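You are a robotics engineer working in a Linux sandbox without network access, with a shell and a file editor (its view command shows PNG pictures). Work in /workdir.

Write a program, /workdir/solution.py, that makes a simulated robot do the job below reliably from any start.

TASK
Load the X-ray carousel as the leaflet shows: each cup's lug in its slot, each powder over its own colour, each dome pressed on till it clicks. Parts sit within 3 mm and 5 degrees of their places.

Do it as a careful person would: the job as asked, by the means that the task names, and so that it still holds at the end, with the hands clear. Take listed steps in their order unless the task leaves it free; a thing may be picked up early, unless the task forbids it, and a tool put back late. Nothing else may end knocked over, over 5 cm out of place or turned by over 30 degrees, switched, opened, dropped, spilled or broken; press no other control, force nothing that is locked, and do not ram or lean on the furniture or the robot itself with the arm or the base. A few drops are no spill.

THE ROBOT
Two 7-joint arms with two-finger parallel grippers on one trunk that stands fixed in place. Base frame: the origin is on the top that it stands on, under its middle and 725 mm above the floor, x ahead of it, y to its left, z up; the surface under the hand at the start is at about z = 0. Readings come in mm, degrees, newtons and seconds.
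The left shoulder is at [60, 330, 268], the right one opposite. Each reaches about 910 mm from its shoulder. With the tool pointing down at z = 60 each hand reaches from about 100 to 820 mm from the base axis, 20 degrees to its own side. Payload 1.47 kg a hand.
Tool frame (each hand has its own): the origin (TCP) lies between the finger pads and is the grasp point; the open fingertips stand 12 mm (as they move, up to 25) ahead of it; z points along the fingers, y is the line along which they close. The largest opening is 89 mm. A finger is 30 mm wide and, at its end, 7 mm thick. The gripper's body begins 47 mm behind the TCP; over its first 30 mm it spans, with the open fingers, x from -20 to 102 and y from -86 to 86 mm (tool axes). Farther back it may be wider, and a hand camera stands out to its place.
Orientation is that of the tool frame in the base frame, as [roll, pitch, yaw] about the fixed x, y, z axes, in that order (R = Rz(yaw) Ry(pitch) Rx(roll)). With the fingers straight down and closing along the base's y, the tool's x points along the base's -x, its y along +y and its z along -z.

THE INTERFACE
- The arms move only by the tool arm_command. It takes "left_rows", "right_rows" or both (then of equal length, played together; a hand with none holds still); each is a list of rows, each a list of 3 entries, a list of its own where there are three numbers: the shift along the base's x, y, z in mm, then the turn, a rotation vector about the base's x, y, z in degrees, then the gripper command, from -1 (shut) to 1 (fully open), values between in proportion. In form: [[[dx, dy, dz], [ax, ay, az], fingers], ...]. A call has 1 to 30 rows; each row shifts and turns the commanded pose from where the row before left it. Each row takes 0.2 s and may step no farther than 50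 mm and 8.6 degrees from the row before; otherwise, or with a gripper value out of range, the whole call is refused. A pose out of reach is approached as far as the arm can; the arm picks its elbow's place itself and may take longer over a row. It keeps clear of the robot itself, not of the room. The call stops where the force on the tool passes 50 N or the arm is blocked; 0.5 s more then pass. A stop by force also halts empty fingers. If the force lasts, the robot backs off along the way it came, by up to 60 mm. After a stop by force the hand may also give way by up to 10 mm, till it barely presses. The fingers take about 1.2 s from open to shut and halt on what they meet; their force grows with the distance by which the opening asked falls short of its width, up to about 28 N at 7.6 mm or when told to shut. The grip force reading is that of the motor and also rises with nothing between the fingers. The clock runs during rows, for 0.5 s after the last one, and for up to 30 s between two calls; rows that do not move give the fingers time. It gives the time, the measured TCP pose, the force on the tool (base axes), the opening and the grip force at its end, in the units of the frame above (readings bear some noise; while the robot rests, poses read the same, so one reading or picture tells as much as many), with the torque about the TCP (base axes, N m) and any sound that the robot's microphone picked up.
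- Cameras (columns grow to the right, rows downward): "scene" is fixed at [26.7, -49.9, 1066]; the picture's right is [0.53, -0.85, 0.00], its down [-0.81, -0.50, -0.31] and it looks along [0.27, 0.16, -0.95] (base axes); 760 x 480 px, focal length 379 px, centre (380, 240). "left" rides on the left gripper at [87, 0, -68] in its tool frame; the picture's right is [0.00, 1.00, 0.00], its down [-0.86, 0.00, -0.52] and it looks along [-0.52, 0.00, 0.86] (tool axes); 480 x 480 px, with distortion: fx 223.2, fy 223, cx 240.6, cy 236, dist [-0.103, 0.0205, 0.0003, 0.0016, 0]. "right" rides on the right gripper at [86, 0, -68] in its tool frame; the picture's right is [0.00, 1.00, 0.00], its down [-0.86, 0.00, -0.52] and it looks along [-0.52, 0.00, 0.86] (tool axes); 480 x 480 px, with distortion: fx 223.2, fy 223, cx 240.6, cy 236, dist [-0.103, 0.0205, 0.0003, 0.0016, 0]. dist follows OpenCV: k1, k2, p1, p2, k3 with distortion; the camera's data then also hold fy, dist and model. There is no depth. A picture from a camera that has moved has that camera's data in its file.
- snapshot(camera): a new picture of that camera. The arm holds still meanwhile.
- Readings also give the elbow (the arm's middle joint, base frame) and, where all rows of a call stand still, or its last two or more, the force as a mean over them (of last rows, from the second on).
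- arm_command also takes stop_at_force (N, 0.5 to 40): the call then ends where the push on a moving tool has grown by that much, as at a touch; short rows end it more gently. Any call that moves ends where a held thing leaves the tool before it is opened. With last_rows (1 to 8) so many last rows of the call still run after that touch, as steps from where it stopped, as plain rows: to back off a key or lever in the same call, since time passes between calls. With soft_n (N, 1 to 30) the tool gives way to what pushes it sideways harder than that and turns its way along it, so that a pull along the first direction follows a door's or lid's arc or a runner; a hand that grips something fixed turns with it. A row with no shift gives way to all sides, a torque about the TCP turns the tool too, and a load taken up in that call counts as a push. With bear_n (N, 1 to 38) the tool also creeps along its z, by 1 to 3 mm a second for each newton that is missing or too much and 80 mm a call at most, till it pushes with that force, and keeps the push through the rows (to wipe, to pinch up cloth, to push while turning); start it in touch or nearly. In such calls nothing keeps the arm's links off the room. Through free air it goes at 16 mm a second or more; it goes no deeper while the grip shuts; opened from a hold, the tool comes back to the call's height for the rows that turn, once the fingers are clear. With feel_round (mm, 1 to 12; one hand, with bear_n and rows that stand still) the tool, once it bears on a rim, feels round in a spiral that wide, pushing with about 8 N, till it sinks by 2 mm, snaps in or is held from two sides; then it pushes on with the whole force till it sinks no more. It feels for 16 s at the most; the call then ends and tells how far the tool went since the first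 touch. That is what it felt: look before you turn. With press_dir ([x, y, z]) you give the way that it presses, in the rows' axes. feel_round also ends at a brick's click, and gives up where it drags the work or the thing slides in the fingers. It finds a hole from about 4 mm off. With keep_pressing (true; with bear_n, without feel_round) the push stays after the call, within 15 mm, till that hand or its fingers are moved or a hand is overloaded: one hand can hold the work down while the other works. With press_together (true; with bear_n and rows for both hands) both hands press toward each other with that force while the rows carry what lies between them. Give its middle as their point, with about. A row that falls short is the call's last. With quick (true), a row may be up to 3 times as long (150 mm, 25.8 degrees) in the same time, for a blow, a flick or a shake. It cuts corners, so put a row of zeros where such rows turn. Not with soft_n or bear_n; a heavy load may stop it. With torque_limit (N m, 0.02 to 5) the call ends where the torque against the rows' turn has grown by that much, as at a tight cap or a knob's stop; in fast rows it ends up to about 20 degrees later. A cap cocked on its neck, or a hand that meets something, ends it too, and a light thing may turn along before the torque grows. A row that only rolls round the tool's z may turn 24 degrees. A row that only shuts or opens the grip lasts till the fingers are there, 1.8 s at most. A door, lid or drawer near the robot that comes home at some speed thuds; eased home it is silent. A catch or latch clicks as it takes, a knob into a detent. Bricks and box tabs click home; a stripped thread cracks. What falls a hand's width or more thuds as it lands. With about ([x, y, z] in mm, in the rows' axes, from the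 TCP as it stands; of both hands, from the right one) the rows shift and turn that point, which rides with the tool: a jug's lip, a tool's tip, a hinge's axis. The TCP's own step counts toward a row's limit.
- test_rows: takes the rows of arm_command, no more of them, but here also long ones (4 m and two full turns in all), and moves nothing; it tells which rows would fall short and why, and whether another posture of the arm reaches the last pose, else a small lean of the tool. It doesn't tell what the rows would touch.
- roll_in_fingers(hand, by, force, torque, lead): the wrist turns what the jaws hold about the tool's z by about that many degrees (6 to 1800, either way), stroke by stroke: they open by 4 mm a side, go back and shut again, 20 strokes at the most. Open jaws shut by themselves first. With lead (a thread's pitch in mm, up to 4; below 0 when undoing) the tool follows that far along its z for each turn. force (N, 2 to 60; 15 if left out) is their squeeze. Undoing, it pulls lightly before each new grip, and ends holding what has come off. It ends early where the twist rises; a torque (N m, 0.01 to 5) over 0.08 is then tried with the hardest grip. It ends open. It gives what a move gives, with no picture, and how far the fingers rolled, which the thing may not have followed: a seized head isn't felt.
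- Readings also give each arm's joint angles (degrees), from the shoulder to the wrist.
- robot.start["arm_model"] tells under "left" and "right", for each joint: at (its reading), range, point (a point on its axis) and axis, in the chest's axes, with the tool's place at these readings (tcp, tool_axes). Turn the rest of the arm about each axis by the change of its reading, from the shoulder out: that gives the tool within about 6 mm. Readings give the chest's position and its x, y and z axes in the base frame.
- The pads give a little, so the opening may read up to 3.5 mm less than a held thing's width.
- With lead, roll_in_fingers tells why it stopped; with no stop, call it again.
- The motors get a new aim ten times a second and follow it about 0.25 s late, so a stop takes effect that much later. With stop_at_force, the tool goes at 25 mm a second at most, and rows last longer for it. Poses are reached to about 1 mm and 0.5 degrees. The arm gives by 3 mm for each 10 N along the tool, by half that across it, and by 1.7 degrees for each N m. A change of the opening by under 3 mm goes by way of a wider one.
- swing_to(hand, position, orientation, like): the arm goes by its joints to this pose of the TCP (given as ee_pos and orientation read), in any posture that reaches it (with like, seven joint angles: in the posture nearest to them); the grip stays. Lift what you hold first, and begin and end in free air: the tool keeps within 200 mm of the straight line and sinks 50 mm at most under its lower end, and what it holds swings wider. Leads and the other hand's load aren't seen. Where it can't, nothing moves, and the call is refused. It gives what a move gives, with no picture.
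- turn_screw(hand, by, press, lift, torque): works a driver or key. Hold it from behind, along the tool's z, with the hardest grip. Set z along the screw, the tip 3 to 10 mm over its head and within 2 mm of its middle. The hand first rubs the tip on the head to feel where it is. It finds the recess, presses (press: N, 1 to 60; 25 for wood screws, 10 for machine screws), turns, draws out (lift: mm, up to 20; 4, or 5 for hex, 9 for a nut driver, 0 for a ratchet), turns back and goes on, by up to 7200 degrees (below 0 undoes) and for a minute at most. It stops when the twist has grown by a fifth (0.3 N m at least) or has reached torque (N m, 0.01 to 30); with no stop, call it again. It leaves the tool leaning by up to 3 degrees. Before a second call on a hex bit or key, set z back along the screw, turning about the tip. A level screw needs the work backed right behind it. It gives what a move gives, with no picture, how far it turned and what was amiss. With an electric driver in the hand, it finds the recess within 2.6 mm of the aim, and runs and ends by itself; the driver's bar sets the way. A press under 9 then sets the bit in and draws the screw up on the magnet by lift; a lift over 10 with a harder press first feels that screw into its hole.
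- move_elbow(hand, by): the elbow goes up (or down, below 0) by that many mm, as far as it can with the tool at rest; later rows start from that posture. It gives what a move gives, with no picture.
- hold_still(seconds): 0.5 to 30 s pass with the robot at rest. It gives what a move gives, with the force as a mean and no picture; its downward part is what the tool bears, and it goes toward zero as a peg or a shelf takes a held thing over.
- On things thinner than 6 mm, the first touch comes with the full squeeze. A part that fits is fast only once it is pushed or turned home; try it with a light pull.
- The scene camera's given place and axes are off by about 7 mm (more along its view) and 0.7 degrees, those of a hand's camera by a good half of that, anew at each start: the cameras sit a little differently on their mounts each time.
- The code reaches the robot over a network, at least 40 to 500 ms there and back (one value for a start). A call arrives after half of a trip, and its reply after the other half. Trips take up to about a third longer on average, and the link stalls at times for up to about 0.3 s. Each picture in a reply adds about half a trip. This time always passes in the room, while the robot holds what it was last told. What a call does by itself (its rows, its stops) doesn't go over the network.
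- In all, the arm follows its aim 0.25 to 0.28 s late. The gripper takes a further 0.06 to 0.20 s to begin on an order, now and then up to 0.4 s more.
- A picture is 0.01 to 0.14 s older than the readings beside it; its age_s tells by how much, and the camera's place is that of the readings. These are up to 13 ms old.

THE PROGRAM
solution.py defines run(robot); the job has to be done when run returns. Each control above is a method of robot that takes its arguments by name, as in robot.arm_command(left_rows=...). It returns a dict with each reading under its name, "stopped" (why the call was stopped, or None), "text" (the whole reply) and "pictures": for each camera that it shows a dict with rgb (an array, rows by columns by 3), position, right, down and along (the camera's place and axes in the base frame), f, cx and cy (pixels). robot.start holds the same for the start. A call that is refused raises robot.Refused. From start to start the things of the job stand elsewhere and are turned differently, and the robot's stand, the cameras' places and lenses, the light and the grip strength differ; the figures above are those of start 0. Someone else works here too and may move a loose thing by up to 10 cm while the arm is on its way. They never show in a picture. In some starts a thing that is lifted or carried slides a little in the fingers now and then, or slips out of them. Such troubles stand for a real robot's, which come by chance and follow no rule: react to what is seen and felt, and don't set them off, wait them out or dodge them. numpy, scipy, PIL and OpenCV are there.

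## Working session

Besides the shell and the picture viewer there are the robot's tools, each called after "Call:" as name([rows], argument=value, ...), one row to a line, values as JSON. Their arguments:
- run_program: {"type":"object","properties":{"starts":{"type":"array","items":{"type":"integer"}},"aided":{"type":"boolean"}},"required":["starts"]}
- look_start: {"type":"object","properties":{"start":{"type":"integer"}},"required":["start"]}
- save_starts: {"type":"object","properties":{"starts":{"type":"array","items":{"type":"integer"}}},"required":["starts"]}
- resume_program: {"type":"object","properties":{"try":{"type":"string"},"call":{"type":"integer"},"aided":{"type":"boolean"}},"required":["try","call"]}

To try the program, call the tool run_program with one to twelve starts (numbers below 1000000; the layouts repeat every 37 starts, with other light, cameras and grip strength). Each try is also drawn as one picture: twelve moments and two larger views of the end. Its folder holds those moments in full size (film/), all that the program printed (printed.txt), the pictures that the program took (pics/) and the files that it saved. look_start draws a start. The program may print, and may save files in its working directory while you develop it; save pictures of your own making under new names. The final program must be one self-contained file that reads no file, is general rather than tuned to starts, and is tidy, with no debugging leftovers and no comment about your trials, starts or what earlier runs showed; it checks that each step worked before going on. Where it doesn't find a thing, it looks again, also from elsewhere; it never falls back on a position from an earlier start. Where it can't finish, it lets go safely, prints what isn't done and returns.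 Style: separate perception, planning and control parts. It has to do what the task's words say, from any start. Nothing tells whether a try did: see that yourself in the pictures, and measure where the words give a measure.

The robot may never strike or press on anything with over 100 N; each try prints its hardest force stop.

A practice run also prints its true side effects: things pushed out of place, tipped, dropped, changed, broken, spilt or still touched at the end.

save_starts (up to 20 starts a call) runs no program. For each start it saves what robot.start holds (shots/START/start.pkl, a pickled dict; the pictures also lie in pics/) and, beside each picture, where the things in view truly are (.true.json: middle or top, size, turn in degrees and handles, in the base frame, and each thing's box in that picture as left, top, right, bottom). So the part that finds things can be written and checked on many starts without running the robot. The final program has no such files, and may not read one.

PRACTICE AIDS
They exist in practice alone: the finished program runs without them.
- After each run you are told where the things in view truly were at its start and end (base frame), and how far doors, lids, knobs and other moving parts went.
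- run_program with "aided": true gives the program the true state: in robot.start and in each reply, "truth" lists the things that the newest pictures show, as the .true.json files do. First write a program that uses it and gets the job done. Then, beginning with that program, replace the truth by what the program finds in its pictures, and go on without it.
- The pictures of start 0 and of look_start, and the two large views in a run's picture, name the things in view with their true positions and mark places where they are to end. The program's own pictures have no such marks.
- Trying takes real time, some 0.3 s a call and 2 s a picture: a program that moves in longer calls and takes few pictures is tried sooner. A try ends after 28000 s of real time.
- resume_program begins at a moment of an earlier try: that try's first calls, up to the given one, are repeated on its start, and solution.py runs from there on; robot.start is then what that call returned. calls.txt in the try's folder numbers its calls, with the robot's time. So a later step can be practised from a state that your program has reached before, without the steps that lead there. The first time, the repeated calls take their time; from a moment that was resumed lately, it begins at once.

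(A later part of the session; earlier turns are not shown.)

```bash
cd /workdir; cat src/1_*.py src/2_*.py
```

```text
"""Load the X-ray carousel in the leaflet's order: four cups, four powders, four domes.

The file has five parts: geometry (sizes and frames), perception (pictures to poses),
planning (poses to grasps and paths), control (paths to robot calls) and the job.
Lengths are in mm, angles in degrees and forces in newtons.
"""
from collections import Counter
from contextlib import contextmanager, suppress
from copy import copy
from dataclasses import dataclass, field
from functools import partial
from typing import NamedTuple

import cv2
import numpy as np
from scipy.ndimage import gaussian_filter1d, maximum_filter
from scipy.sparse.csgraph import dijkstra
from scipy.spatial.transform import Rotation

# ======================================================================================
# Geometry
# ======================================================================================


class Shape(NamedTuple):
    """One kind of part. Its frame lies in the middle of its foot; a cup's lug is on +x."""
    name: str
    radius: float
    height: float
    wall: float     # height of the straight wall by which it is gripped
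    seat: float     # height of its foot over the bench when it is in place
    depth: float    # how far it slides into or over its mate
    free: float     # height over its foot that the fingertips must leave free


CUP = Shape("cup", radius=22, height=22, wall=16, seat=12, depth=6, free=7.8)
POWDER = Shape("powder", radius=15, height=14, wall=13, seat=29, depth=5, free=6.6)
DOME = Shape("dome", radius=22, height=25, wall=10, seat=28, depth=6, free=2.2)
STACK = (CUP, POWDER, DOME)
CLUTTER_TOP = 26.0      # no part on the bench stands higher

LUG_END, LUG_HALF_WIDTH, LUG_TOP = 30.0, 3.0, 6.0
PLATE_RADIUS, PLATE_TOP, KNOB_RADIUS, KNOB_TOP = 88.0, 12.0, 11.0, 38.0
RING_CIRCLE, RING_INNER, RING_OUTER, RING_TOP = 53.0, 23.0, 29.0, 18.0
STATIONS = {"red": 0.0, "blue": 90.0, "yellow": 180.0, "green": 270.0}
LEAFLET_HALF_WIDTH, LEAFLET_LENGTH, LEAFLET_SLOPE = 210.0, 298.0, 62.0

HANDS = ("left", "right")
OTHER = {"left": "right", "right": "left"}
SHOULDER = {"left": np.array([60.0, 330.0, 268.0]), "right": np.array([60.0, -330.0, 268.0])}
UPPER_ARM, FOREARM, ELBOW_RADIUS, WRIST_OFFSET, WRIST_BACK = 297.0, 352.0, 95.0, 76.0, 247.0
MAST = np.array([[0.0, 0.0, 115.0], [-200.0, 0.0, 850.0]])
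MAST_PLATE = np.array([[-108.0, -30.0, 95.0], [82.0, 30.0, 120.0]])
MAST_FOOT_RADIUS, MAST_FOOT_TOP, FLANGE_RADIUS, FLANGE_TOP = 47.0, 95.0, 64.0, 12.0
FULL_GAP, FINGER_HALF_WIDTH = 89.0, 15.0
UP = np.array([0.0, 0.0, 1.0])
BENCH_CELLS = np.array([[x, y, 0.0] for x in range(-200, 926, 25) for y in range(-900, 901, 25)])


class Setback(Exception):
    """A step did not work; the job takes stock and tries again."""


def wrap(angle):
    return (angle + 180.0) % 360.0 - 180.0


def length(vectors):
    return np.linalg.norm(vectors, axis=-1)


def unit(vectors):
    return vectors / np.maximum(length(vectors), 1e-9)[..., None]


def heading(vectors):
    return np.degrees(np.arctan2(vectors[..., 1], vectors[..., 0]))


def direction(angles):
    radians = np.radians(angles)
    return np.stack([np.cos(radians), np.sin(radians), np.zeros_like(radians)], -1)


def frame(position=(0, 0, 0), turn=(0, 0, 0)):
    """Poses (4 x 4) from positions and rotation vectors; both may be arrays."""
    position, turn = np.broadcast_arrays(np.asarray(position, float), np.asarray(turn, float))
    pose = np.tile(np.eye(4), position.shape[:-1] + (1, 1))
    matrices = Rotation.from_rotvec(np.radians(turn.reshape(-1, 3))).as_matrix()
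    pose[..., :3, :3] = matrices.reshape(turn.shape[:-1] + (3, 3))
    pose[..., :3, 3] = position
    return pose


def upright(position=(0, 0, 0), yaw=0.0):
    return frame(position, np.multiply.outer(yaw, UP))


def origin(pose):
    return pose[..., :3, 3]


def yaw_of(pose):
    return heading(pose[..., :3, 0])


def tilt_of(pose):
    return np.degrees(np.arccos(np.clip(pose[..., 2, 2], -1, 1)))


def turn_between(start, end):
    return Rotation.from_matrix(end[:3, :3] @ start[:3, :3].T).as_rotvec(degrees=True)


def between(start, end, shares):
    """Poses at these shares of the straight way from one pose to another."""
    shift, turn = origin(end) - origin(start), turn_between(start, end)
    shares = np.asarray(shares)[..., None]
    return frame(origin(start) + shares * shift, shares * turn) @ frame(-origin(start)) @ start


def raised(pose, height):
    return frame(height * UP) @ pose


def apply(pose, points):
    """Points (n x 3) carried by one pose or by an array of poses."""
    return points @ np.swapaxes(pose[..., :3, :3], -1, -2) + pose[..., None, :3, 3]


def circle(radius, z, step=15.0):
    return radius * direction(np.arange(0.0, 360.0, step)) + z * UP


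def cylinder(radius, foot, top):
    return np.vstack([circle(radius, foot), circle(radius, top)])


def lattice(*axes):
    return np.stack(np.meshgrid(*axes, indexing="ij"), -1).reshape(-1, len(axes)).astype(float)


def leaflet_point(across, up):
    """Points of the printed sheet. The leaflet's frame is mid foot edge, with y to the back."""
    slope = np.radians(LEAFLET_SLOPE)
    return np.stack(np.broadcast_arrays(across, up * np.cos(slope), up * np.sin(slope)), -1)


def station_frame(colour, z=0.0):
    """A station in the carousel's frame; its x runs out through the slot."""
    return upright(yaw=STATIONS[colour]) @ frame([RING_CIRCLE, 0, z])


def fingertip(gap):
    """How far the fingertips stand ahead of the TCP at this opening."""
    return np.interp(gap, [0, 30, 44, 60, 75, FULL_GAP], [24.8, 24.7, 23.5, 21.1, 17.3, 12.3])


class Posture(NamedTuple):
    """One arm as it was last read."""
    tool: np.ndarray
    elbow: np.ndarray
    joints: np.ndarray
    gap: float


@dataclass(eq=False)
class Part:
    """A loose part as it was last seen."""
    shape: Shape
    pose: np.ndarray
    colour: str = ""
    lug_seen: bool = False
    score: float = 0.0
    error: float = 0.0      # how far off its place may be
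    examined: bool = False
    relays: int = 0         # how often it has been set down on the way
    failures: Counter = field(default_factory=Counter)      # of each hand to pick it up

    def __str__(self):
        return f"{self.colour} {self.shape.name}".strip()

    @property
    def standing(self):
        """Whether it stands on the bench, rather than lies on something."""
        return origin(self.pose)[2] < 0.5

    @property
    def tipped(self):
        """Whether it stands on its edge or on its head."""
        return tilt_of(self.pose) > 60


@dataclass
class World:
    """All that is known about the bench."""
    leaflet: np.ndarray = None
    leaflet_error: float = 14.0
    carousel: np.ndarray = None
    parts: list = field(default_factory=list)
    places: list = field(default_factory=list)      # where parts have stood: open bench for certain
    mishaps: list = field(default_factory=list)     # hands and tool poses with which a step has failed
    traces: dict = field(default_factory=dict)      # where each colour was last seen on the bench
    loaded: dict = field(default_factory=lambda: dict.fromkeys(STATIONS, 0))
    doubt: np.ndarray = field(default_factory=lambda: np.ones(len(BENCH_CELLS)))    # may a part hide here

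    def seat(self, colour, shape):
        return self.carousel @ station_frame(colour, shape.seat)

    def stack_top(self, colour):
        return max([RING_TOP] + [shape.seat + shape.height for shape in STACK[:self.loaded[colour]]])

    def stations_for(self, shape, colour=""):
        """The stations that take such a part next."""
        return [station for station, count in self.loaded.items()
                if count == STACK.index(shape) and colour in ("", station)]

    def station_capped_by(self, part):
        """The station, if any, on whose cup a loose dome sits squarely."""
        return next((station for station in self.stations_for(DOME) if part.shape is DOME and tilt_of(part.pose) < 7
                     and length(origin(part.pose) - origin(self.seat(station, DOME))) < 3), None)

    def regain(self, part, pose):
        """Enter a lost part that has been found at this pose."""
        part.pose, part.lug_seen, part.score, part.error = pose, False, 0.5, 2.0
        self.parts.append(part)

    def suspect(self, point):
        """Note that a part probably lies near this point."""
        self.doubt += 20 * np.exp(-(length((BENCH_CELLS - point)[:, :2]) / 90) ** 2)


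# ======================================================================================
# Perception
# ======================================================================================

GREY = np.array([0.3, 0.45, 0.25])
HUES = {"red": 3.0, "yellow": 46.0, "green": 135.0, "blue": 217.0}
CHROMA = {"red": np.array([1.0, -0.5, -0.5]), "yellow": np.array([0.5, 0.5, -1.0]),
          "green": np.array([-0.7, 1.0, -0.3]), "blue": np.array([-1.0, 0.0, 1.0])}


def read(image, pixels):
    """Interpolated values of an image at pixel places; zero outside it."""
    flat = np.clip(pixels, -9, 9999).astype(np.float32).reshape(-1, pixels.shape[-2], 2)
    return cv2.remap(image, flat, None, cv2.INTER_LINEAR).reshape(pixels.shape[:-1] + image.shape[2:])


class View:
    """A white-balanced picture with its camera's pose and the error that this pose may cause.

    Masks tell which pixels may show a loose part (clear), its foot (bench) or the leaflet (backdrop).
    """

    def __init__(self, picture, pose, error=0.0):
        self.pose, self.error = pose, error
        self.focal = np.array([picture["f"], picture.get("fy", picture["f"])])
        self.centre = np.array([picture["cx"], picture["cy"]])
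        self.distortion = np.asarray(picture.get("dist", np.zeros(5)), float)
        rgb = picture["rgb"].astype(np.float32)
        some = rgb[::4, ::4].reshape(-1, 3) + 1
        some = some[some.sum(1) >= np.median(some.sum(1))]
        cast = np.median(some / some.mean(1, keepdims=True), 0)
        self.rgb = rgb / np.clip(cast, 0.75, 1.3)
        self.grey = (self.rgb @ GREY).astype(np.float32)
        self.clear, self.bench, self.backdrop = np.ones((3, *self.grey.shape), np.float32)

    def __copy__(self):
        twin = object.__new__(View)
        vars(twin).update(vars(self), clear=self.clear.copy(), bench=self.bench.copy())
        return twin

    def pixels(self, points):
        """Pixel places of points that are given in the camera's frame."""
        k1, k2, p1, p2, k3 = self.distortion
        depth = np.maximum(points[..., 2], 0.15 * length(points))
        x, y = points[..., 0] / depth, points[..., 1] / depth
        r2 = x * x + y * y
        gain = 1 + r2 * (k1 + r2 * (k2 + r2 * k3)) + 99 * (points[..., 2] <= 0)
        return self.centre + self.focal * np.stack(
            [x * gain + 2 * p1 * x * y + p2 * (r2 + 2 * x * x),
             y * gain + 2 * p2 * x * y + p1 * (r2 + 2 * y * y)], -1)

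    def project(self, points):
        return self.pixels((points - origin(self.pose)) @ self.pose[:3, :3])

    def on_plane(self, pixels, z):
        """Where the rays of these pixels meet the level plane at height z."""
        flat = ((np.reshape(pixels, (-1, 1, 2)) - self.centre) / self.focal).astype(float)
        flat = cv2.undistortPoints(flat, np.eye(3), self.distortion)[:, 0]
        rays = np.c_[flat, np.ones(len(flat))] @ self.pose[:3, :3].T
        eye = origin(self.pose)
        return eye + rays * ((z - eye[2]) / np.minimum(rays[:, 2:], -0.01))

    def scale(self, points):
        """Pixels to the mm at these points."""
        return self.focal[0] / length(points - origin(self.pose))

    def error_at(self, point):
        """How far off a place measured in this view may be."""
        return self.error + 1.25 / self.scale(point) ** 2 / unit(origin(self.pose) - point)[2]

    def shows(self, points):
        return read(self.clear, self.project(points)) > 0.99

    def shows_bench(self, points):
        return read(self.bench, self.project(points)) > 0.99

    def blot(self, points, *masks):
        """Strike a convex body from these masks. The lens bends its border, so that is drawn in short steps."""
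        rays = unit((points - origin(self.pose)) @ self.pose[:3, :3])
        rays = rays[rays[:, 2] > 0.01]
        if len(rays) > 2:
            corners = rays[cv2.convexHull(np.float32(rays[:, :2] / rays[:, 2:]), returnPoints=False).ravel()]
            border = self.pixels(np.linspace(corners, np.roll(corners, -1, 0), 12, axis=1).reshape(-1, 3))
            for mask in masks:
                cv2.fillPoly(mask, [border.clip(-9999, 9999).round().astype(np.int32)], 0)

    def hide(self, points):
        """Mask a convex body."""
        self.blot(points, self.clear, self.bench)

    def hide_standing(self, points):
        """Mask a convex body before whose foot a part may stand."""
        self.blot(points, self.bench)
        if points[:, 2].max() > CLUTTER_TOP:
            self.hide(np.maximum(points, [-np.inf, -np.inf, CLUTTER_TOP]))

    def hide_rod(self, start, end, radius):
        ball = radius * unit(lattice(*[[-1, -0.4, 0.4, 1]] * 3))
        knots = np.linspace(start, end, 5)
        for one, other in zip(knots, knots[1:]):
            self.hide(np.vstack([one + ball, other + ball]))

    def colour_map(self, colour):
        """How surely (0 to 1) each pixel has this colour."""
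        hue, saturation, value = cv2.split(cv2.cvtColor(self.rgb, cv2.COLOR_RGB2HSV))
        vivid = np.clip((saturation * value / (value + 15) - 0.15) / 0.12, 0, 1)
        return (vivid * np.clip((26 - np.abs(wrap(hue - HUES[colour]))) / 8, 0, 1)).astype(np.float32)

    def edge_field(self, faint, unshade=0.0):
        """The slope of lightness, less a share of soft shading, scaled to length 1 where it is well over faint."""
        sharp, soft = (cv2.GaussianBlur(np.log(self.grey + 25), (0, 0), blur) for blur in (0.7, 3))
        smooth = sharp - unshade * soft
        slope = np.dstack([cv2.Sobel(smooth, cv2.CV_32F, dx, 1 - dx) / 8 for dx in (1, 0)])
        power = (slope * slope).sum(2)
        return slope * (self.clear / np.sqrt(power + 6 * float(np.median(power)) + faint ** 2))[..., None]


def camera_pose(picture):
    pose = frame(picture["position"])
    axes = np.array([picture["right"], picture["down"], picture["along"]]).T
    pose[:3, :3] = Rotation.from_matrix(axes).as_matrix()
    return pose


def hide_gripper(view, tool, gap, margin):
    """Mask the hand that carries the camera."""
    tip, half = fingertip(gap), FINGER_HALF_WIDTH + margin
    for side in (-1, 1):
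        inner = gap / 2 - margin / 2
        view.hide(apply(tool, np.vstack([
            lattice([-half, half], [side * inner, side * (gap / 2 + 7 + margin)], [tip + margin]),
            lattice([-half, half], [side * inner, side * (gap / 2 + 16 + margin)], [tip - 44])])))
        view.hide(apply(tool, np.vstack([
            lattice([-half, half], [side * inner, side * (gap / 2 + 26 + margin)], [tip - 42 + margin]),
            lattice([-half, half], [side * (gap / 2 + 4), side * (gap / 2 + 50)], [-66])])))
    view.hide(apply(tool, lattice([10, 36 + margin], [-90, 90], [-52 + margin, -80])))


def hide_stand(view):
    """Mask the mast and the arms' columns."""
    view.hide_standing(cylinder(MAST_FOOT_RADIUS + 4, 0, MAST_FOOT_TOP))
    view.hide(lattice(*(MAST_PLATE + [[-4], [4]]).T))
    view.hide_rod(*MAST, 22)
    for shoulder in SHOULDER.values():
        foot = shoulder * [1, 1, 0]
        view.hide_standing(foot + cylinder(FLANGE_RADIUS + 3, 0, FLANGE_TOP))
        view.hide_standing(foot + cylinder(50, 0, 80))
        view.hide(foot + lattice([-105, 0], [-30, 30], [0, 60]))
        view.hide_rod(foot + 80 * UP, shoulder, 52)


def hide_arm(view, hand, elbow, tool):
    wrist, palm, camera = apply(tool, np.array([[0, 0, -WRIST_BACK], [0, 0, -45], [92, 0, -78]]))
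    view.hide_rod(SHOULDER[hand], elbow, 85)
    view.hide_rod(elbow, wrist, 80)
    view.hide_rod(wrist, palm, 68)
    view.hide_rod(palm, camera, 26)


def hide_leaflet(view, leaflet):
    across, up = lattice(np.linspace(-1, 1, 9) * (LEAFLET_HALF_WIDTH + 10),
                         np.linspace(-8, LEAFLET_LENGTH + 10, 7)).T
    view.hide_standing(apply(leaflet, leaflet_point(across, up) - [0, 6, 0]))


def hide_part(view, shape, pose, margin):
    view.hide(apply(pose, cylinder(shape.radius + margin, -margin, shape.height)))
    if shape is CUP:
        half = LUG_HALF_WIDTH + margin
        view.hide(apply(pose, lattice([0, LUG_END + margin], [-half, half], [-margin, LUG_TOP])))


# ---- Outlines of the things, and fitting them to the edges in a picture -----------------

class Edges(NamedTuple):
    """Points on edges. Across a signed edge, rgb @ channel grows in the direction outward."""
    points: np.ndarray
    tangents: np.ndarray
    outward: np.ndarray
    channel: np.ndarray
    signed: np.ndarray


def edge(points, tangents, outward, channel=None):
    """An edge from its points; without a channel it may be light to dark or dark to light."""
    columns = np.broadcast_arrays(points, tangents, outward, GREY if channel is None else channel)
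    return Edges(*columns, np.full(len(points), channel is not None))


def join(edges):
    return Edges(*map(np.concatenate, zip(*edges)))


def rim(eye, radius, z, facing=(-1, 1), channel=None, angles=None, centre=np.zeros(3)):
    """The stretch of a level circle whose outer side faces the eye, in plan, by a cosine in this range."""
    outward = direction(np.arange(0, 360, 10.0) if angles is None else angles)
    points = centre + radius * outward + z * UP
    cosine = (unit((eye - points) * [1, 1, 0]) * outward).sum(1)
    keep = (cosine.clip(-1, 1) >= facing[0]) & (cosine.clip(-1, 1) <= facing[1])
    return edge(points[keep], np.cross(UP, outward[keep]), outward[keep], channel)


def lug_outline(eye, lifted=False):
    """The lug's skyline; aloft, where the ground may be as black, only so much as has the cup behind it."""
    low, high = np.array([[CUP.radius, -LUG_HALF_WIDTH, 0], [LUG_END, LUG_HALF_WIDTH, LUG_TOP]])
    middle, half, axes = (low + high) / 2, (high - low) / 2, np.eye(3)
    edges = []
    for along in range(3):
        for first, second in lattice([-1, 1], [-1, 1]):
            faces = first * axes[along - 1], second * axes[along - 2]
            centre = middle + half * sum(faces)
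            if (faces[0] @ (eye - centre) > 0) != (faces[1] @ (eye - centre) > 0):
                points = centre + np.outer(np.linspace(-0.6, 0.6, 6), half * axes[along])
                backed = length((points + (points - eye) * points[:, 2:] / eye[2])[:, :2]) < CUP.radius
                keep = ~behind_cup(points, eye) & (backed | (not lifted))
                edges.append(edge(points[keep], axes[along], sum(faces), GREY))
    return join(edges)


def behind_cup(points, eye):
    """Whether the cup's body hides these points of its own frame from the eye."""
    rays = eye - points
    reach = (CUP.wall - points[..., 2]) / np.maximum(rays[..., 2], 1)
    nearest = -(points * rays)[..., :2].sum(-1) / np.maximum(length(rays[..., :2]) ** 2, 1)
    passing = points + rays * np.clip(nearest, 0, reach)[..., None]
    return length(passing[..., :2]) < CUP.radius - 0.3


def glass_outline(eye):
    """The skyline of a dome's glass, which is half an ellipsoid."""
    centre, size = 10.0 * UP, np.array([20.0, 20.0, 14.6])
    sight = (eye - centre) / size
    distance, sight = length(sight), unit(sight)
    side = unit(np.cross(UP, sight + [1e-6, 0, 0]))
    around = circle(1, 0, 10.0)[:, :2] @ [side, np.cross(sight, side)]
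    points = sight / distance + np.sqrt(1 - distance ** -2) * around
    keep = points[:, 2] > 0.15
    return edge(centre + size * points[keep], size * np.cross(sight, around[keep]), around[keep])


def cup_outline(eye, lifted=False):
    """The edges of a cup that do not move with the light: its lug, its flanks and, aloft, its skyline."""
    edges = [lug_outline(eye, lifted), rim(eye, 22.0, 16.0, (-0.35, 0.35)), rim(eye, 16.0, 21.6, (-0.35, 0.35), GREY)]
    return join(edges + lifted * [rim(eye, 22.0, 0.3, (0.15, 1)), rim(eye, 17.5, 20.8, (-1, -0.35))])


def part_outline(shape, eye, colour=""):
    """The round edges of a part that show from the eye, all in the part's frame."""
    if shape is CUP:
        edges = [rim(eye, 22.0, 0.3, (0.15, 1)), rim(eye, 22.0, 16.0, (-0.35, 1)),
                 rim(eye, 17.8, 20.5, (0.35, 1), -GREY), rim(eye, 16.0, 21.0, (-1, 0.35), GREY),
                 rim(eye, 14.6, 17.0, (-1, 0), -GREY)]
    elif shape is POWDER:
        gain, loss = (CHROMA[colour], -CHROMA[colour]) if colour else (None, None)
        edges = [rim(eye, 12.85, 13.4, channel=loss), rim(eye, 15.0, 11.4, (0.2, 1), gain),
                 rim(eye, 15.0, 5.4, (0.2, 1), loss), rim(eye, 14.6, 12.2, (-1, 0))]
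    else:
        edges = [rim(eye, 21.8, 0.2, (0.05, 1), GREY), rim(eye, 21.6, 9.4, (-1, 0), GREY),
                 rim(eye, 20.0, 10.0, (0.1, 1), -GREY), glass_outline(eye)]
    return join(edges)


def held_outline(part, eye):
    """The edges of a part in the fingers that show against any ground."""
    if part.shape is DOME:
        return join([rim(eye, 21.8, 0.4, (0.3, 1), GREY, np.arange(0, 360, 3.0)), rim(eye, 21.6, 9.4, (-1, 0), GREY),
                     rim(eye, 21.75, 10.0, (0.3, 1), -GREY), rim(eye, 19.75, 10.0, (0.1, 1), -GREY)])
    return cup_outline(eye, lifted=True) if part.shape is CUP else part_outline(POWDER, eye, part.colour)


def carousel_outline(eye):
    edges = [rim(eye, PLATE_RADIUS, 10.3, (-1, 0), GREY, np.arange(0, 360, 5.0))]
    for colour, angle in STATIONS.items():
        ring = {"angles": angle + np.arange(20, 341, 8.0), "centre": RING_CIRCLE * direction(angle)}
        edges += [rim(eye, RING_OUTER, RING_TOP, (-1, 1), -CHROMA[colour], **ring),
                  rim(eye, RING_OUTER, PLATE_TOP, (0.3, 1), -CHROMA[colour], **ring),
                  rim(eye, RING_INNER, RING_TOP, (0, 1), CHROMA[colour], **ring)]
    return join(edges)


def eye_in(pose, view):
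    return origin(np.linalg.inv(pose) @ view.pose)


def trace(view, edges, seen_as):
    """Pixel places and outward normals of edges whose frame has the pose seen_as in the camera."""
    pixels, along, out = (view.pixels(apply(seen_as, edges.points + 0.05 * step))
                          for step in (0, edges.tangents, edges.outward))
    normals = unit((along - pixels)[..., ::-1] * [1, -1])
    return pixels, normals * np.where(((out - pixels) * normals).sum(-1) < 0, -1, 1)[..., None]


def doubled(vectors):
    """Plane vectors with their angles doubled, so that opposite ones become the same."""
    x, y = vectors[..., 0], vectors[..., 1]
    return np.stack([x * x - y * y, 2 * x * y], -1)


def pose_scores(view, edges, poses):
    """How well (up to 1) the picture's edges follow a colourless outline at each of these poses."""
    def scores(some):
        pixels, normals = trace(view, edges, np.linalg.inv(view.pose) @ some)
        slope = read(edge_field, pixels)
        across = (slope * normals).sum(-1) * edges.channel.sum(1)
        astray = length(slope) ** 2 - across ** 2
        return (across * np.where(edges.signed, np.abs(across), across) - astray).mean(-1)

    edge_field = view.edge_field(faint=0.04, unshade=0.7)
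    return np.concatenate([scores(poses[first:first + 2000]) for first in range(0, len(poses), 2000)])


def best_pose(view, edges, poses):
    return poses[pose_scores(view, edges, poses).argmax()]


def match_edges(view, edges, seen_as, reach):
    """Search across each edge point for the picture's edge; gives points, pixels and normals."""
    pixels, normals = trace(view, edges, seen_as)
    steps = np.arange(-reach - 2, reach + 2.01, 0.25)
    lines = pixels[:, None] + normals[:, None] * steps[:, None]
    signal = (read(view.rgb, lines) * edges.channel[:, None]).sum(-1)
    slope = 4 * gaussian_filter1d(signal, 2.5, axis=1, order=1)[:, 7:-7]
    slope, steps = np.where(edges.signed[:, None], slope, np.abs(slope)), steps[8:-8]
    before, here, after = slope[:, :-2], slope[:, 1:-1], slope[:, 2:]
    peaks = here * ((here >= before) & (here > after) & (here > 1.0))
    best = np.arange(len(pixels)), (peaks * np.exp(-(steps / reach) ** 2)).argmax(1)
    bend = np.minimum((before - 2 * here + after)[best], -1e-6)
    shift = steps[best[1]] + 0.125 * (before - after)[best] / bend
    shown = read(view.clear, lines[:, 8:-8]).min(1) > 0.99
    found = shown & (peaks[best] > 0)
    return edges.points[found], (pixels + normals * shift[:, None])[found], normals[found], shown.sum()


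class Fit(NamedTuple):
    values: np.ndarray
    share: float    # of the outline in sight that lies on an edge, in the worst view
    count: int      # outline points that lie on an edge, in the worst view


def fit_outline(views, outline, seen_as, spread, reaches=(4, 3, 2, 2)):
    """Fit the values for which the poses seen_as(values), one a view, put an outline on its edges.

    The values start at zero, and spread tells how far from zero each may well be.
    """
    def errors(values):
        return [((view.pixels(apply(pose, points)) - pixels) * normals).sum(1)
                for view, pose, (points, pixels, normals, _) in zip(views, seen_as(values), matches)]

    values, prior = np.zeros(len(spread)), np.diag(np.asarray(spread, float) ** -2)
    for reach in reaches:
        matches = [match_edges(view, outline(origin(np.linalg.inv(pose))), pose, reach)
                   for view, pose in zip(views, seen_as(values))]
        error = np.concatenate(errors(values))
        slopes = np.array([np.concatenate(errors(values + 0.01 * axis)) - error
                           for axis in np.eye(len(values))]) / 0.01
        step = np.zeros(len(values))
        for width in reach * np.array([1, 0.5, 0.25, 0.25]):
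            weighted = slopes / (1 + ((error + step @ slopes) / width) ** 2)
            step = -np.linalg.solve(weighted @ slopes.T + prior, weighted @ error + prior @ values)
        values = values + step
    counts = np.array([(np.abs(error) < 0.9).sum() for error in errors(values)])
    return Fit(values, (counts / np.maximum([match[3] for match in matches], 1)).min(), counts.min())


def fit_pose(view, outline, pose, spread, reaches=(4, 3, 2, 2)):
    """Refine a pose; spread is given for shifts along and turns about its own axes, 0 for none."""
    free = np.flatnonzero(spread)

    def moved(values):
        return pose @ frame(*(values @ np.eye(6)[free]).reshape(2, 3))

    to_camera = np.linalg.inv(view.pose)
    fit = fit_outline([view], outline, lambda values: [to_camera @ moved(values)],
                      np.take(spread, free), reaches)
    return moved(fit.values), fit
```

```bash
cd /workdir; cat src/3_*.py
```

```text
# ---- The leaflet ------------------------------------------------------------------------

# The leaflet's drawings as ellipses: across, up, half width, half height, darkness.
LEAFLET_DRAWINGS = ((-135, 192, 61, 41, 1.0), (-1, 185, 54, 40, 0.45), (133, 184, 53, 38, 0.45),
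                    (-135, 52, 51, 37, 0.4), (0, 68, 61, 41, 0.8), (133, 67, 52, 52, 0.8))


def leaflet_darkness(across, up):
    darkness = 0.35 * ((up > 270) & (across < 40))
    for centre, level, half_width, half_height, dark in LEAFLET_DRAWINGS:
        radius = np.hypot((across - centre) / half_width, (up - level) / half_height)
        darkness = darkness + dark * np.clip((1 - radius) / 0.2 + 0.5, 0, 1)
    return darkness


def leaflet_match(view, yaw, feet, step):
    """Correlation of the leaflet's print with a view, for a grid of foot points with rows across it."""
    dark = cv2.GaussianBlur(-np.log(view.grey + 15), (0, 0), 0.2 * step)
    layers = view.backdrop[..., None] * np.dstack([np.ones_like(dark), dark, dark * dark])
    across = np.arange(-(204 // step), 204 // step + 1) * step
    rows = np.arange(10, 295, max(step, 15))
    plain, printed, squared = 0, 0, 0
    for up in rows:
        seen = read(layers, view.project(feet + apply(upright(yaw=yaw), leaflet_point([0], up))))
        darkness = leaflet_darkness(across, up)[None]
        plain, printed, squared = (
            total + cv2.filter2D(seen.astype(float), -1, darkness ** power, borderType=cv2.BORDER_CONSTANT)
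            for power, total in enumerate((plain, printed, squared)))
    count = plain[..., 0] + 1e-3
    covariance = printed[..., 1] - printed[..., 0] * plain[..., 1] / count
    print_spread = squared[..., 0] - printed[..., 0] ** 2 / count + 1
    view_spread = plain[..., 2] - plain[..., 1] ** 2 / count + 0.02 * count
    return covariance / np.sqrt(print_spread * np.abs(view_spread)), count / (len(rows) * len(across))


def best_leaflet(views, guess, turns, half_width, half_depth, step):
    """How well the views show the leaflet at the best pose around a guess, and that pose."""
    best = (-1, None)
    across = np.arange(-half_width - 205, half_width + 205, step)
    grid = lattice(np.arange(-half_depth, half_depth, step), across, [0])[:, [1, 0, 2]]
    for yaw in yaw_of(guess) + turns:
        feet = apply(upright(origin(guess), yaw), grid).reshape(-1, len(across), 3)
        matches = (leaflet_match(view, yaw, feet, step) for view in views)
        score = sum(correlation ** 3 * shown for correlation, shown in matches) * (np.abs(across) <= half_width)
        if score.max() > best[0]:
            best = score.max(), upright(feet.reshape(-1, 3)[score.argmax()], yaw)
    return best


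def find_leaflet(views):
    """The pose of the leaflet, which faces the robot, or None."""
    _, pose = best_leaflet(views, upright([480, 0, 0], -90), np.arange(-66, 67, 6), 520, 260, 13)
    score, pose = best_leaflet(views, pose, np.arange(-5, 5.1, 1.25), 24, 24, 4)
    return pose if score > 0.15 else None


# ---- The carousel -----------------------------------------------------------------------

def spot_carousel(view):
    """A rough pose of the carousel from its four coloured rings, or None."""
    step = 2.5
    xs, ys = np.arange(-150, 850, step), np.arange(-800, 800, step)
    ground = lattice(xs, ys, [RING_TOP]).reshape(len(xs), len(ys), 3)
    pixels = view.project(ground)
    clear = read(view.bench, pixels)
    radius = length(lattice(*[np.arange(-17, 18) * step] * 2)).reshape(35, 35)
    band = (np.abs(radius - (RING_INNER + RING_OUTER) / 2) < 3).astype(np.float32)
    beside = (np.abs(radius - 39) < 3).astype(np.float32)
    kernel = band / band.sum() - beside / beside.sum()
    pad = int(RING_CIRCLE / step) + 2
    rings = {colour: np.pad(np.sqrt(np.clip(cv2.filter2D(
        read(view.colour_map(colour), pixels) * clear, -1, kernel), 0, 1)), pad) for colour in STATIONS}
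    best = (1.5, None)
    for yaw in np.arange(0, 360, 3.0):
        score = 0
        for colour, angle in STATIONS.items():
            i, j, _ = pad + np.round(RING_CIRCLE * direction(yaw + angle) / step).astype(int)
            score = score + rings[colour][i:i + len(xs), j:j + len(ys)]
        if score.max() > best[0]:
            best = score.max(), upright(ground.reshape(-1, 3)[score.argmax()] * [1, 1, 0], yaw)
    return best[1]


def hide_load(view, carousel, world):
    """Mask what stands over the carousel's rings."""
    view.hide(apply(carousel, cylinder(KNOB_RADIUS + 1, RING_TOP, KNOB_TOP)))
    for colour, count in world.loaded.items():
        for shape in STACK[:count]:
            body = cylinder(shape.radius, max(shape.seat, RING_TOP), shape.seat + shape.wall)
            crown = circle(0.8 * shape.radius, shape.seat + shape.height)
            view.hide(apply(carousel @ station_frame(colour), np.vstack([body, crown])))


def find_carousel(view, world):
    """The carousel's pose in a view, or None. It is sought first where it was last seen."""
    def refine(guess):
        masked = copy(view)
        hide_load(masked, guess, world)
        pose, fit = fit_pose(masked, carousel_outline, guess, (5, 5, 5 if view.error else 0, 0, 0, 5),
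                             (6, 4, 3, 2, 2))
        return upright(origin(pose) * [1, 1, 0], yaw_of(pose)) if fit.share > 0.5 and fit.count > 35 else None

    pose = None if world.carousel is None else refine(world.carousel)
    if pose is None and (guess := spot_carousel(view)) is not None:
        pose = refine(guess)
    return pose


def calibrate_camera(views, carousel, world):
    """The correction of a hand camera's mount under which all its views show one carousel.

    Gives that correction and the carousel's pose, or None where the views do not agree.
    """
    def unpack(values):
        return frame(values[:3], values[3:6]), carousel @ upright([*values[6:8], 0], values[8])

    def seen_as(values):
        correction, pose = unpack(values)
        return [np.linalg.inv(view.pose @ correction) @ pose for view in views]

    for view in views:
        hide_load(view, carousel, world)
    fit = fit_outline(views, carousel_outline, seen_as, (4, 4, 4, 0.5, 0.5, 0.5, 8, 8, 4),
                      (9, 7, 5, 4, 3, 2, 2))
    return unpack(fit.values) if fit.share > 0.55 and fit.count > 40 else None


# ---- The parts --------------------------------------------------------------------------

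LUG_SCORE = 0.36


def lug_turns(view, pose):
    """The turns of a cup about its own axis that put its x on something dark and narrow, the likeliest first."""
    angles = np.arange(0, 360, 2.0)
    spots = apply(upright(yaw=angles), lattice(np.arange(22, 34, 1.0), [0], [LUG_TOP - 2]))
    pixels = view.project(apply(pose, spots))
    shown = (read(view.clear, pixels) > 0.99).all(1)
    light = gaussian_filter1d(gaussian_filter1d(read(view.grey, pixels), 1.2, axis=1).min(1), 2, mode="wrap")
    beside = np.minimum(np.roll(light, 10), np.roll(light, -10))
    contrast = (1 - light / (beside + 1)) * shown
    peaks = np.flatnonzero((contrast > 0.15) & (contrast == maximum_filter(contrast, 11, mode="wrap")))
    return angles[peaks[np.argsort(-contrast[peaks])][:3]]


def lug_score(view, pose):
    """How well (up to 1) the picture shows a lug where a cup at this pose has it."""
    edges = lug_outline(eye_in(pose, view))
    return pose_scores(view, edges, pose[None])[0] if len(edges.points) > 13 else 0.0


def scan_outline(view, edge_field, shape):
    """Places on the bench where the outline of an upright part fits the picture."""
    tile, pad = 32, 80
    padded = cv2.copyMakeBorder(edge_field, *[pad, pad + tile] * 2, cv2.BORDER_CONSTANT)
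    rows, columns = view.grey.shape
    scores = np.zeros((rows + tile, columns + tile), np.float32)
    corners = lattice(range(0, columns, tile), range(0, rows, tile)).astype(int)
    for corner, point in zip(corners, view.on_plane(corners + tile // 2, shape.wall)):
        left, top = corner
        if length(point - [350, 0, 0]) > 1000 or view.scale(point) < 0.3 \
                or not view.clear[top:top + tile, left:left + tile].any():
            continue
        pose = frame(point - shape.wall * UP)
        pixels, normals = trace(view, part_outline(shape, eye_in(pose, view)), np.linalg.inv(view.pose) @ pose)
        starts = corner + pad + np.clip(np.round(pixels - corner - tile // 2), -pad, pad).astype(int)
        total = sum(padded[v:v + tile, u:u + tile] @ weight for (u, v), weight in zip(starts, doubled(normals)))
        scores[top:top + tile, left:left + tile] = total / len(starts)
    peaks = np.argwhere((scores > 0.25) & (scores == maximum_filter(scores, 7)))
    if not len(peaks):
        return []
    feet = view.on_plane(peaks[np.argsort(-scores[tuple(peaks.T)]), ::-1], shape.wall) - shape.wall * UP
    return feet[view.shows_bench(feet[:, None] + circle(shape.radius, 0)).mean(1) > 0.7][:40]


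def tones(view, shape, pose):
    """The colour on top of a part, if any, and the log odds that it has a dome's dark rim and amber glass."""
    def rgb(*circles):
        return read(view.rgb, view.project(apply(pose, np.array([circle(*size) for size in circles])))) + 2

    top = np.median(rgb((4, 15), (9, 15)), (0, 1))
    bench = np.median(rgb((shape.radius + 14, shape.wall / 2)), (0, 1))
    hue, saturation, value = cv2.cvtColor(top[None, None], cv2.COLOR_RGB2HSV)[0, 0]
    colour = min(HUES, key=lambda name: abs(wrap(hue - HUES[name])))
    vivid = saturation * value / (value + 15) > 0.27 and abs(wrap(hue - HUES[colour])) < 25
    wall = np.median((rgb((21, 10), (21.5, 7), (21.5, 3.5)) @ GREY).min(0))
    amber = np.log(top * top / bench) @ [0.5, 0, -0.5]
    return colour if vivid else "", 13.5 + 100 * amber - 15 * (wall + top @ GREY) / (bench @ GREY)


def roundness(view, edge_field, shape, pose):
    """How well (up to 1) the picture's edges follow the least supported third of a part's outline."""
    pixels, normals = trace(view, part_outline(shape, eye_in(pose, view)), np.linalg.inv(view.pose) @ pose)
    scores = (read(edge_field, pixels) * doubled(normals)).sum(-1)
    sectors = (heading(normals) // 60).astype(int) % 6
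    return np.sort(np.bincount(sectors, scores, 6) / np.maximum(np.bincount(sectors, None, 6), 1))[:2].mean()


def measure_cup(view, pose):
    """A cup's pose, and whether its lug shows. Its rims are faint and alike, so all places near are tried."""
    shifts = frame(lattice(*[np.arange(-11, 11.1, 0.55)] * 2, [0]))
    pose = best_pose(view, part_outline(CUP, eye_in(pose, view)), pose @ shifts)
    moves = lattice(*[np.arange(-2.4, 2.5, 0.6)] * 2, [0], np.arange(-9, 9.1, 1.5))
    for turn in lug_turns(view, pose):
        turned = pose @ upright(yaw=turn)
        eye = eye_in(turned, view)
        turned = best_pose(view, join([part_outline(CUP, eye), lug_outline(eye)]),
                           turned @ upright(moves[:, :3], moves[:, 3]))
        if lug_score(view, turned) > LUG_SCORE:
            return fit_pose(view, cup_outline, turned, (1, 1, 0, 0, 0, 3), (2, 1.5))[0], True
    return pose @ upright(yaw=heading(-eye_in(pose, view))), False


def measure_standing(view, shape, pose, colour):
    """The exact pose of a part that stands upright about at this pose, and whether a lug shows."""
    if shape is CUP:
        return measure_cup(view, pose)
    return fit_pose(view, lambda eye: part_outline(shape, eye, colour), pose, (2, 2, 0, 0, 0, 0), (3, 2, 1.5))[0], False


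def identify(view, edge_field, shape, guess, known):
    """The part of this shape that stands about at the guessed pose and how sure (0 to 3) its kind is, or None.

    A cup in the shade looks much like a dome, so its lug and what was seen there before count as well.
    """
    colour, _ = tones(view, shape, guess)
    if bool(colour) != (shape is POWDER) or roundness(view, edge_field, shape, guess) < 0.05 \
            or view.shows(apply(guess, circle(shape.radius, shape.wall))).mean() < 0.85:
        return None
    pose, lug_seen = measure_standing(view, shape, guess, colour)
    score = max(roundness(view, edge_field, shape, tried) for tried in (guess, pose))
    before = [part for part in known if length(origin(part.pose) - origin(pose)) < 20]
    domed = max(tones(view, shape, tried)[1] for tried in (guess, pose)) \
        + 2 * any(part.shape is DOME for part in before) - 4 * (lug_seen or any(part.lug_seen for part in before))
    if score < (0.12 if colour else 0.2) or (not colour and domed > 0) != (shape is DOME):
        return None
    sureness = {CUP: 2 * lug_seen, POWDER: 3, DOME: min(domed, 3)}[shape]
    return Part(shape, pose, colour, lug_seen, score, view.error_at(origin(pose))), sureness


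def find_parts(view, known=()):
    """All parts that stand upright on the bench in the clear part of a view."""
    def distinct(part, other):
        middles = np.array([origin(one.pose) + one.shape.height / 2 * UP for one in (part, other)])
        room = part.shape.radius + other.shape.radius
        return length(middles[0] - middles[1]) > room - 6 \
            and length(np.diff(view.project(middles), axis=0))[0] > 0.55 * room * view.scale(middles[0])

    edge_field = doubled(view.edge_field(faint=0.008))
    found = [identify(view, edge_field, shape, frame(point), known)
             for shape in STACK for point in scan_outline(view, edge_field, shape)]
    parts = []
    for part, _ in sorted(filter(None, found), key=lambda pair: (-pair[1], -pair[0].score)):
        if all(distinct(part, other) for other in parts):
            parts.append(part)
    return parts
```

```bash
cd /workdir; cat src/4_*.py
```

```text
def measure_held(view, part, pose, way, limits):
    """The pose of a gripped part that may have slid along this way and turned about its own axis, or None."""
    def moved(values):
        return frame(np.multiply.outer(values[..., 0], way)) @ pose @ upright(yaw=values[..., 1])

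    eye, to_camera = eye_in(pose, view), np.linalg.inv(view.pose)
    lug_shows = part.shape is CUP and abs(heading(eye)) < 80
    moves = lattice(np.arange(*limits, 0.5), np.arange(-24, 25, 1.5) if lug_shows else [0])
    body = held_outline(part, eye) if part.shape is DOME else part_outline(part.shape, eye)
    edges = join([body] + 2 * lug_shows * [lug_outline(eye, lifted=True)])
    start = moves[(pose_scores(view, edges, moved(moves)) - np.abs(moves) @ [0.005, 0.002]).argmax()]
    fit = fit_outline([view], partial(held_outline, part), lambda values: [to_camera @ moved(start + values)],
                      (1.0, 3.0 if lug_shows else 0.01), (2, 2))
    return moved(start + fit.values) if fit.share > 0.3 else None


def shows_part(view, part):
    """Whether a view shows a part about at its pose."""
    if part.colour:
        top = view.project(apply(part.pose, circle(8, part.shape.height)))
        return read(view.colour_map(part.colour), top).mean() > 0.5
    poses = part.pose @ frame(lattice(*[np.arange(-1.5, 1.6, 0.75)] * 3))
    return pose_scores(view, part_outline(part.shape, eye_in(part.pose, view)), poses).max() > 0.22


# ---- Parts that lie on other things ------------------------------------------------------

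# The height of each thing's top against the distance from its axis.
PROFILES = {"cup": ([0, 15.9, 16, 18, 18.1, 22], [17, 17, 22, 22, 16, 16]),
            "powder": ([0, 15], [14, 14]),
            "dome": ([0, 8, 14, 18, 20, 22], [24.6, 23.4, 20.4, 16.4, 10, 10]),
            "ring": ([0, RING_INNER - 0.1, RING_INNER, RING_OUTER], [0, 0, RING_TOP, RING_TOP]),
            "plate": ([0, KNOB_RADIUS, KNOB_RADIUS + 0.1, PLATE_RADIUS], [KNOB_TOP, KNOB_TOP, PLATE_TOP, PLATE_TOP])}


def relief(world, points):
    """How high the known things stand at these points of the bench."""
    things = [("plate", world.carousel), *((part.shape.name, part.pose) for part in world.parts if part.standing)]
    for station, count in world.loaded.items():
        things += [("ring", world.carousel @ station_frame(station)),
                   *((shape.name, world.seat(station, shape)) for shape in STACK[:count])]
    heights = np.zeros(len(points), np.float32)
    for name, pose in things:
        top = origin(pose)[2] + np.interp(length((points - origin(pose))[:, :2]), *PROFILES[name], right=-99)
        np.maximum(heights, top, out=heights)
    return heights


def lying_poses(world, shape, centre, reach):
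    """For each mm of a square, the pose in which a part would lie on whatever is under it."""
    rim_size, size = int(shape.radius), 2 * reach + 1
    span = np.arange(-reach - rim_size, reach + rim_size + 1)
    ground = relief(world, centre + lattice(span, span, [0])).reshape(len(span), len(span))
    sole = [circle(shape.radius - 0.4, 0, 7.5)] + [circle(shape.radius * share, 0, 30.0) for share in (0.4, 0.75)]
    sole = (np.vstack(sole) if shape is not DOME else np.vstack([sole[0], circle(19, 0)])).round().astype(int)
    turns = lattice(*[np.arange(-36, 37, 3)] * 2, [0])
    turns = turns[length(turns) <= 36]
    lowest, best = np.full((size, size), np.inf), np.zeros((size, size), int)
    for index, normal in enumerate(frame(turn=turns)[:, :3, 2]):
        drops = (sole @ normal / normal[2]).astype(np.float32)
        heights = np.max([ground[i:i + size, j:j + size] + drop for (i, j, _), drop in zip(sole + rim_size, drops)], 0)
        best[heights < lowest] = index
        lowest = np.minimum(lowest, heights)
    places = centre * [1, 1, 0] + lattice(*[span[rim_size:-rim_size]] * 2, [0]) + lowest.reshape(-1, 1) * UP
    return frame(places, turns[best.ravel()])[lowest.ravel() > 1]


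def find_lying(views, world, part, centre, reach):
    """The pose near centre in which the views best show this part lying on something, and how well."""
    def scores(poses):
        total = 0
        for view in views:
            eye = origin(view.pose) - origin(poses).mean(0)
            total = total + pose_scores(view, part_outline(part.shape, eye), poses)
            if part.colour:
                tops = view.project(apply(poses, np.vstack([circle(radius, 14, 45.0) for radius in (4, 10)])))
                total = total + 0.5 * (read(view.colour_map(part.colour), tops).mean(1) - 0.6)
        return total / len(views)

    poses = lying_poses(world, part.shape, centre, reach)
    _, patches = np.unique((origin(poses) - centre + 20)[:, :2] // 40, axis=0, return_inverse=True)
    found = []
    for patch in np.unique(patches):
        some = poses[patches.ravel() == patch]
        found.append(max(zip(scores(some), some), key=lambda pair: pair[0]))
    best = (0.0, None)
    for score, pose in sorted(found, key=lambda pair: -pair[0])[:3]:
        for step in (1.0, 1.0, 0.5):
            moves = lattice(*[[-step, 0, step]] * 5, [0])
            some = pose @ frame(moves[:, :3], 2 * moves[:, 3:])
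            score, pose = max(zip(scores(some) - 0.002 * length(moves), some), key=lambda pair: pair[0])
        best = max(best, (score, pose), key=lambda pair: pair[0])
    return best[1], best[0]


# ---- Powders that may have tipped over in a fall -----------------------------------------

def colour_patches(view, colour):
    """The places on the bench where a view shows a lone patch of this colour that is about a powder's size."""
    patches = cv2.morphologyEx(np.uint8(view.colour_map(colour) * view.bench > 0.5), cv2.MORPH_CLOSE, np.ones((9, 9)))
    _, _, boxes, middles = cv2.connectedComponentsWithStats(patches)
    points = view.on_plane(middles, POWDER.radius)
    widths, areas = boxes[:, 2:4].max(1) / view.scale(points), boxes[:, 4] / view.scale(points) ** 2
    return points[(view.scale(points) > 0.3) & (widths > 18) & (widths < 60) & (areas > 110)] * [1, 1, 0]


def colour_fit(view, colour, poses):
    """The share (up to 1) of a colour in the view that a powder's top and band account for at each of these poses."""
    top = lattice(*[np.arange(-3, 4) * 3.4] * 2, [13.4])
    top = top[length(top[:, :2]) < 12.85]
    band = cylinder(POWDER.radius, 6.9, 9.9)
    normals = np.vstack([np.tile(UP, (len(top), 1)), unit(band * [1, 1, 0])])
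    sides = unit(np.cross(normals, [0.3, 0.5, 0.8]))
    pixels, along, across = (view.project(apply(poses, np.vstack([top, band]) + 0.034 * step))
                             for step in (0, sides, np.cross(normals, sides)))
    areas = np.maximum(-1e4 * np.linalg.det(np.stack([along - pixels, across - pixels], -1)), 0)
    coloured = view.colour_map(colour) * view.bench
    (left, upper), (right, lower) = np.percentile(pixels, [0, 100], axis=(0, 1)).clip(0).astype(int)
    return (areas * read(2 * coloured - view.bench, pixels)).sum(1) / (coloured[upper:lower, left:right].sum() + 50)


def find_fallen(views, colour, centre):
    """The pose of a powder that stands on its foot, edge or head near centre, and how well the views show it."""
    def best(poses):
        scores = np.mean([colour_fit(view, colour, poses) for view in views], 0)
        return poses[scores.argmax()], scores.max()

    half = POWDER.height / 2 * UP
    on_edge = upright(POWDER.radius * UP, np.arange(0, 360, 15.0)) @ frame(turn=[0, 90, 0])
    stances = np.array([frame(half), frame(half, [180, 0, 0]), *on_edge]) @ frame(-half)
    pose, _ = best((frame(centre + lattice(*[np.arange(-15, 16, 2)] * 2, [0]))[:, None] @ stances).reshape(-1, 4, 4))
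    moves = lattice(*[np.arange(-2, 2.1, 0.5)] * 2, [0], np.arange(-10, 11, 2))
    return best(upright(origin(pose) + moves[:, :3], moves[:, 3]) @ frame(-origin(pose)) @ pose)


def looks_tipped(view, part):
    """Whether a close view from well above shows that what seemed an upright powder is not."""
    place = origin(part.pose)
    telling = part.colour and part.error < 2 and unit(origin(view.pose) - place)[2] > 0.8 \
        and view.shows_bench(place + circle(22, 10)).all()
    return telling and tilt_of(find_fallen([view], part.colour, place)[0]) > 60


# ---- Keeping the world up to date ---------------------------------------------------------

def merge_parts(world, view, found):
    """Enter the parts found in a view, and strike those that it plainly shows to be gone."""
    def apart(pair):
        return length(origin(pair[0].pose) - origin(pair[1].pose))

    unmatched, new = list(world.parts), list(found)
    for old, seen in sorted(((old, seen) for old in world.parts for seen in found if str(old) == str(seen)), key=apart):
        if old in unmatched and seen in new and apart((old, seen)) < 22 + old.error + seen.error:
            unmatched.remove(old)
            new.remove(seen)
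            moved = apart((old, seen)) > 1 + old.error + seen.error
            if old.lug_seen and not seen.lug_seen and not moved:
                seen.pose, seen.lug_seen = upright(origin(seen.pose), yaw_of(old.pose)), True
            if moved or seen.error < old.error + 1:
                old.pose, old.lug_seen, old.error = seen.pose, seen.lug_seen, seen.error
            elif seen.lug_seen and not old.lug_seen:
                old.pose, old.lug_seen = upright(origin(old.pose), yaw_of(seen.pose)), True
            old.score = max(old.score, seen.score)
    for old in unmatched:
        around = apply(old.pose, cylinder(old.shape.radius + 5, 0, old.shape.height))
        if not view.error and view.scale(origin(old.pose)) > 0.85 and view.shows_bench(around).all():
            world.parts.remove(old)
            world.suspect(origin(old.pose))
    world.parts += new
    world.places += [origin(part.pose) for part in found if (part.score > 0.42 or part.lug_seen) and part.error < 30]


def merge_traces(world, view):
    """Enter where a view shows the powders' colours on open bench."""
    for colour in STATIONS:
        for point in colour_patches(view, colour):
            off_carousel = length(point - origin(world.carousel)) > PLATE_RADIUS + 4 + view.error
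            if off_carousel and bench_prior(world, point) > 0.3:
                world.traces[colour] = point


class Cameras:
    """Takes pictures, masks the robot in them, and enters what they show in the world."""

    def __init__(self, robot, arms, world):
        self.robot, self.arms, self.world = robot, arms, world
        self.mounts = {hand: np.linalg.inv(arms[hand].tool) @ camera_pose(robot.start["pictures"][hand])
                       for hand in HANDS}
        self.calibrated = set()

    def hand_view(self, hand, picture):
        """A hand camera's picture with only its own gripper masked."""
        posture, exact = self.arms[hand], hand in self.calibrated
        view = View(picture, posture.tool @ self.mounts[hand], 0 if exact else 12)
        hide_gripper(view, posture.tool, posture.gap, 2 if exact else 6)
        return view

    def blank_view(self, hand):
        """A view that only serves to tell what the hand's camera can see."""
        return self.hand_view(hand, self.robot.start["pictures"][hand])

    def view(self, camera, picture=None):
        picture = picture or self.robot.snapshot(camera=camera)["pictures"][camera]
        view = self.hand_view(camera, picture) if camera in HANDS else View(picture, camera_pose(picture), 25)
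        hide_stand(view)
        for hand in HANDS:
            if hand != camera:
                hide_arm(view, hand, self.arms[hand].elbow, self.arms[hand].tool)
        view.backdrop = view.bench.copy()
        if self.world.leaflet is not None:
            hide_leaflet(view, self.world.leaflet)
        return view

    def calibrate(self, hand, views):
        """Correct a hand camera's mount by its views of the carousel; tells whether they agree."""
        result = calibrate_camera(views, self.world.carousel, self.world)
        if result is not None:
            correction, self.world.carousel = result
            self.mounts[hand] = self.mounts[hand] @ correction
            self.calibrated.add(hand)
        return result is not None

    def note_leaflet(self, views):
        """Enter a closer measure of the leaflet's pose, if these views show enough of it."""
        score, pose = best_leaflet(views, self.world.leaflet, np.arange(-6, 6.1, 1.0), 28, 28, 4)
        if score > 0.1:
            self.world.leaflet, self.world.leaflet_error = pose, 7.0

    def note_carousel(self, view):
        """Enter the carousel's pose if the view shows it, and tell whether it does."""
        known, pose = self.world.carousel, find_carousel(view, self.world)
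        if pose is not None:
            error = view.error_at(origin(pose))
            if known is None or error < 3 or length(origin(pose) - origin(known)) > error:
                self.world.carousel = pose
        return pose is not None

    def note(self, view):
        """Enter all that a view shows of the bench."""
        self.note_carousel(view)
        world, view = self.world, without_carousel(view, self.world)
        found = find_parts(view, world.parts)
        merge_parts(world, view, [part for part in found
                                  if bench_prior(world, origin(part.pose)) > 0.02 and not looks_tipped(view, part)])
        if world.carousel is not None:
            merge_traces(world, view)
        world.doubt *= 1 - cell_quality(view)


def without_carousel(view, world):
    """A copy of a view in which the carousel and its load are masked."""
    view = copy(view)
    if world.carousel is not None:
        view.hide_standing(apply(world.carousel, cylinder(PLATE_RADIUS + 1, 0, PLATE_TOP)))
        hide_load(view, world.carousel, world)
    return view


def bench_prior(world, points):
    """How likely (up to 1) parts are to stand at these points: they are set out before the leaflet."""
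    across, back, _ = ((points - origin(world.leaflet)) @ world.leaflet[:3, :3]).T
    return np.exp(-(across / 580) ** 4 - ((back + 220) / 320) ** 4)


def cell_quality(view):
    """How likely a view is to reveal a part in each cell of the bench."""
    corners = BENCH_CELLS[:, None] + circle(24, 12, 90.0)
    return view.shows_bench(corners).all(1) * np.interp(view.scale(BENCH_CELLS), [0.3, 0.45, 0.7], [0, 0.7, 0.95])
```

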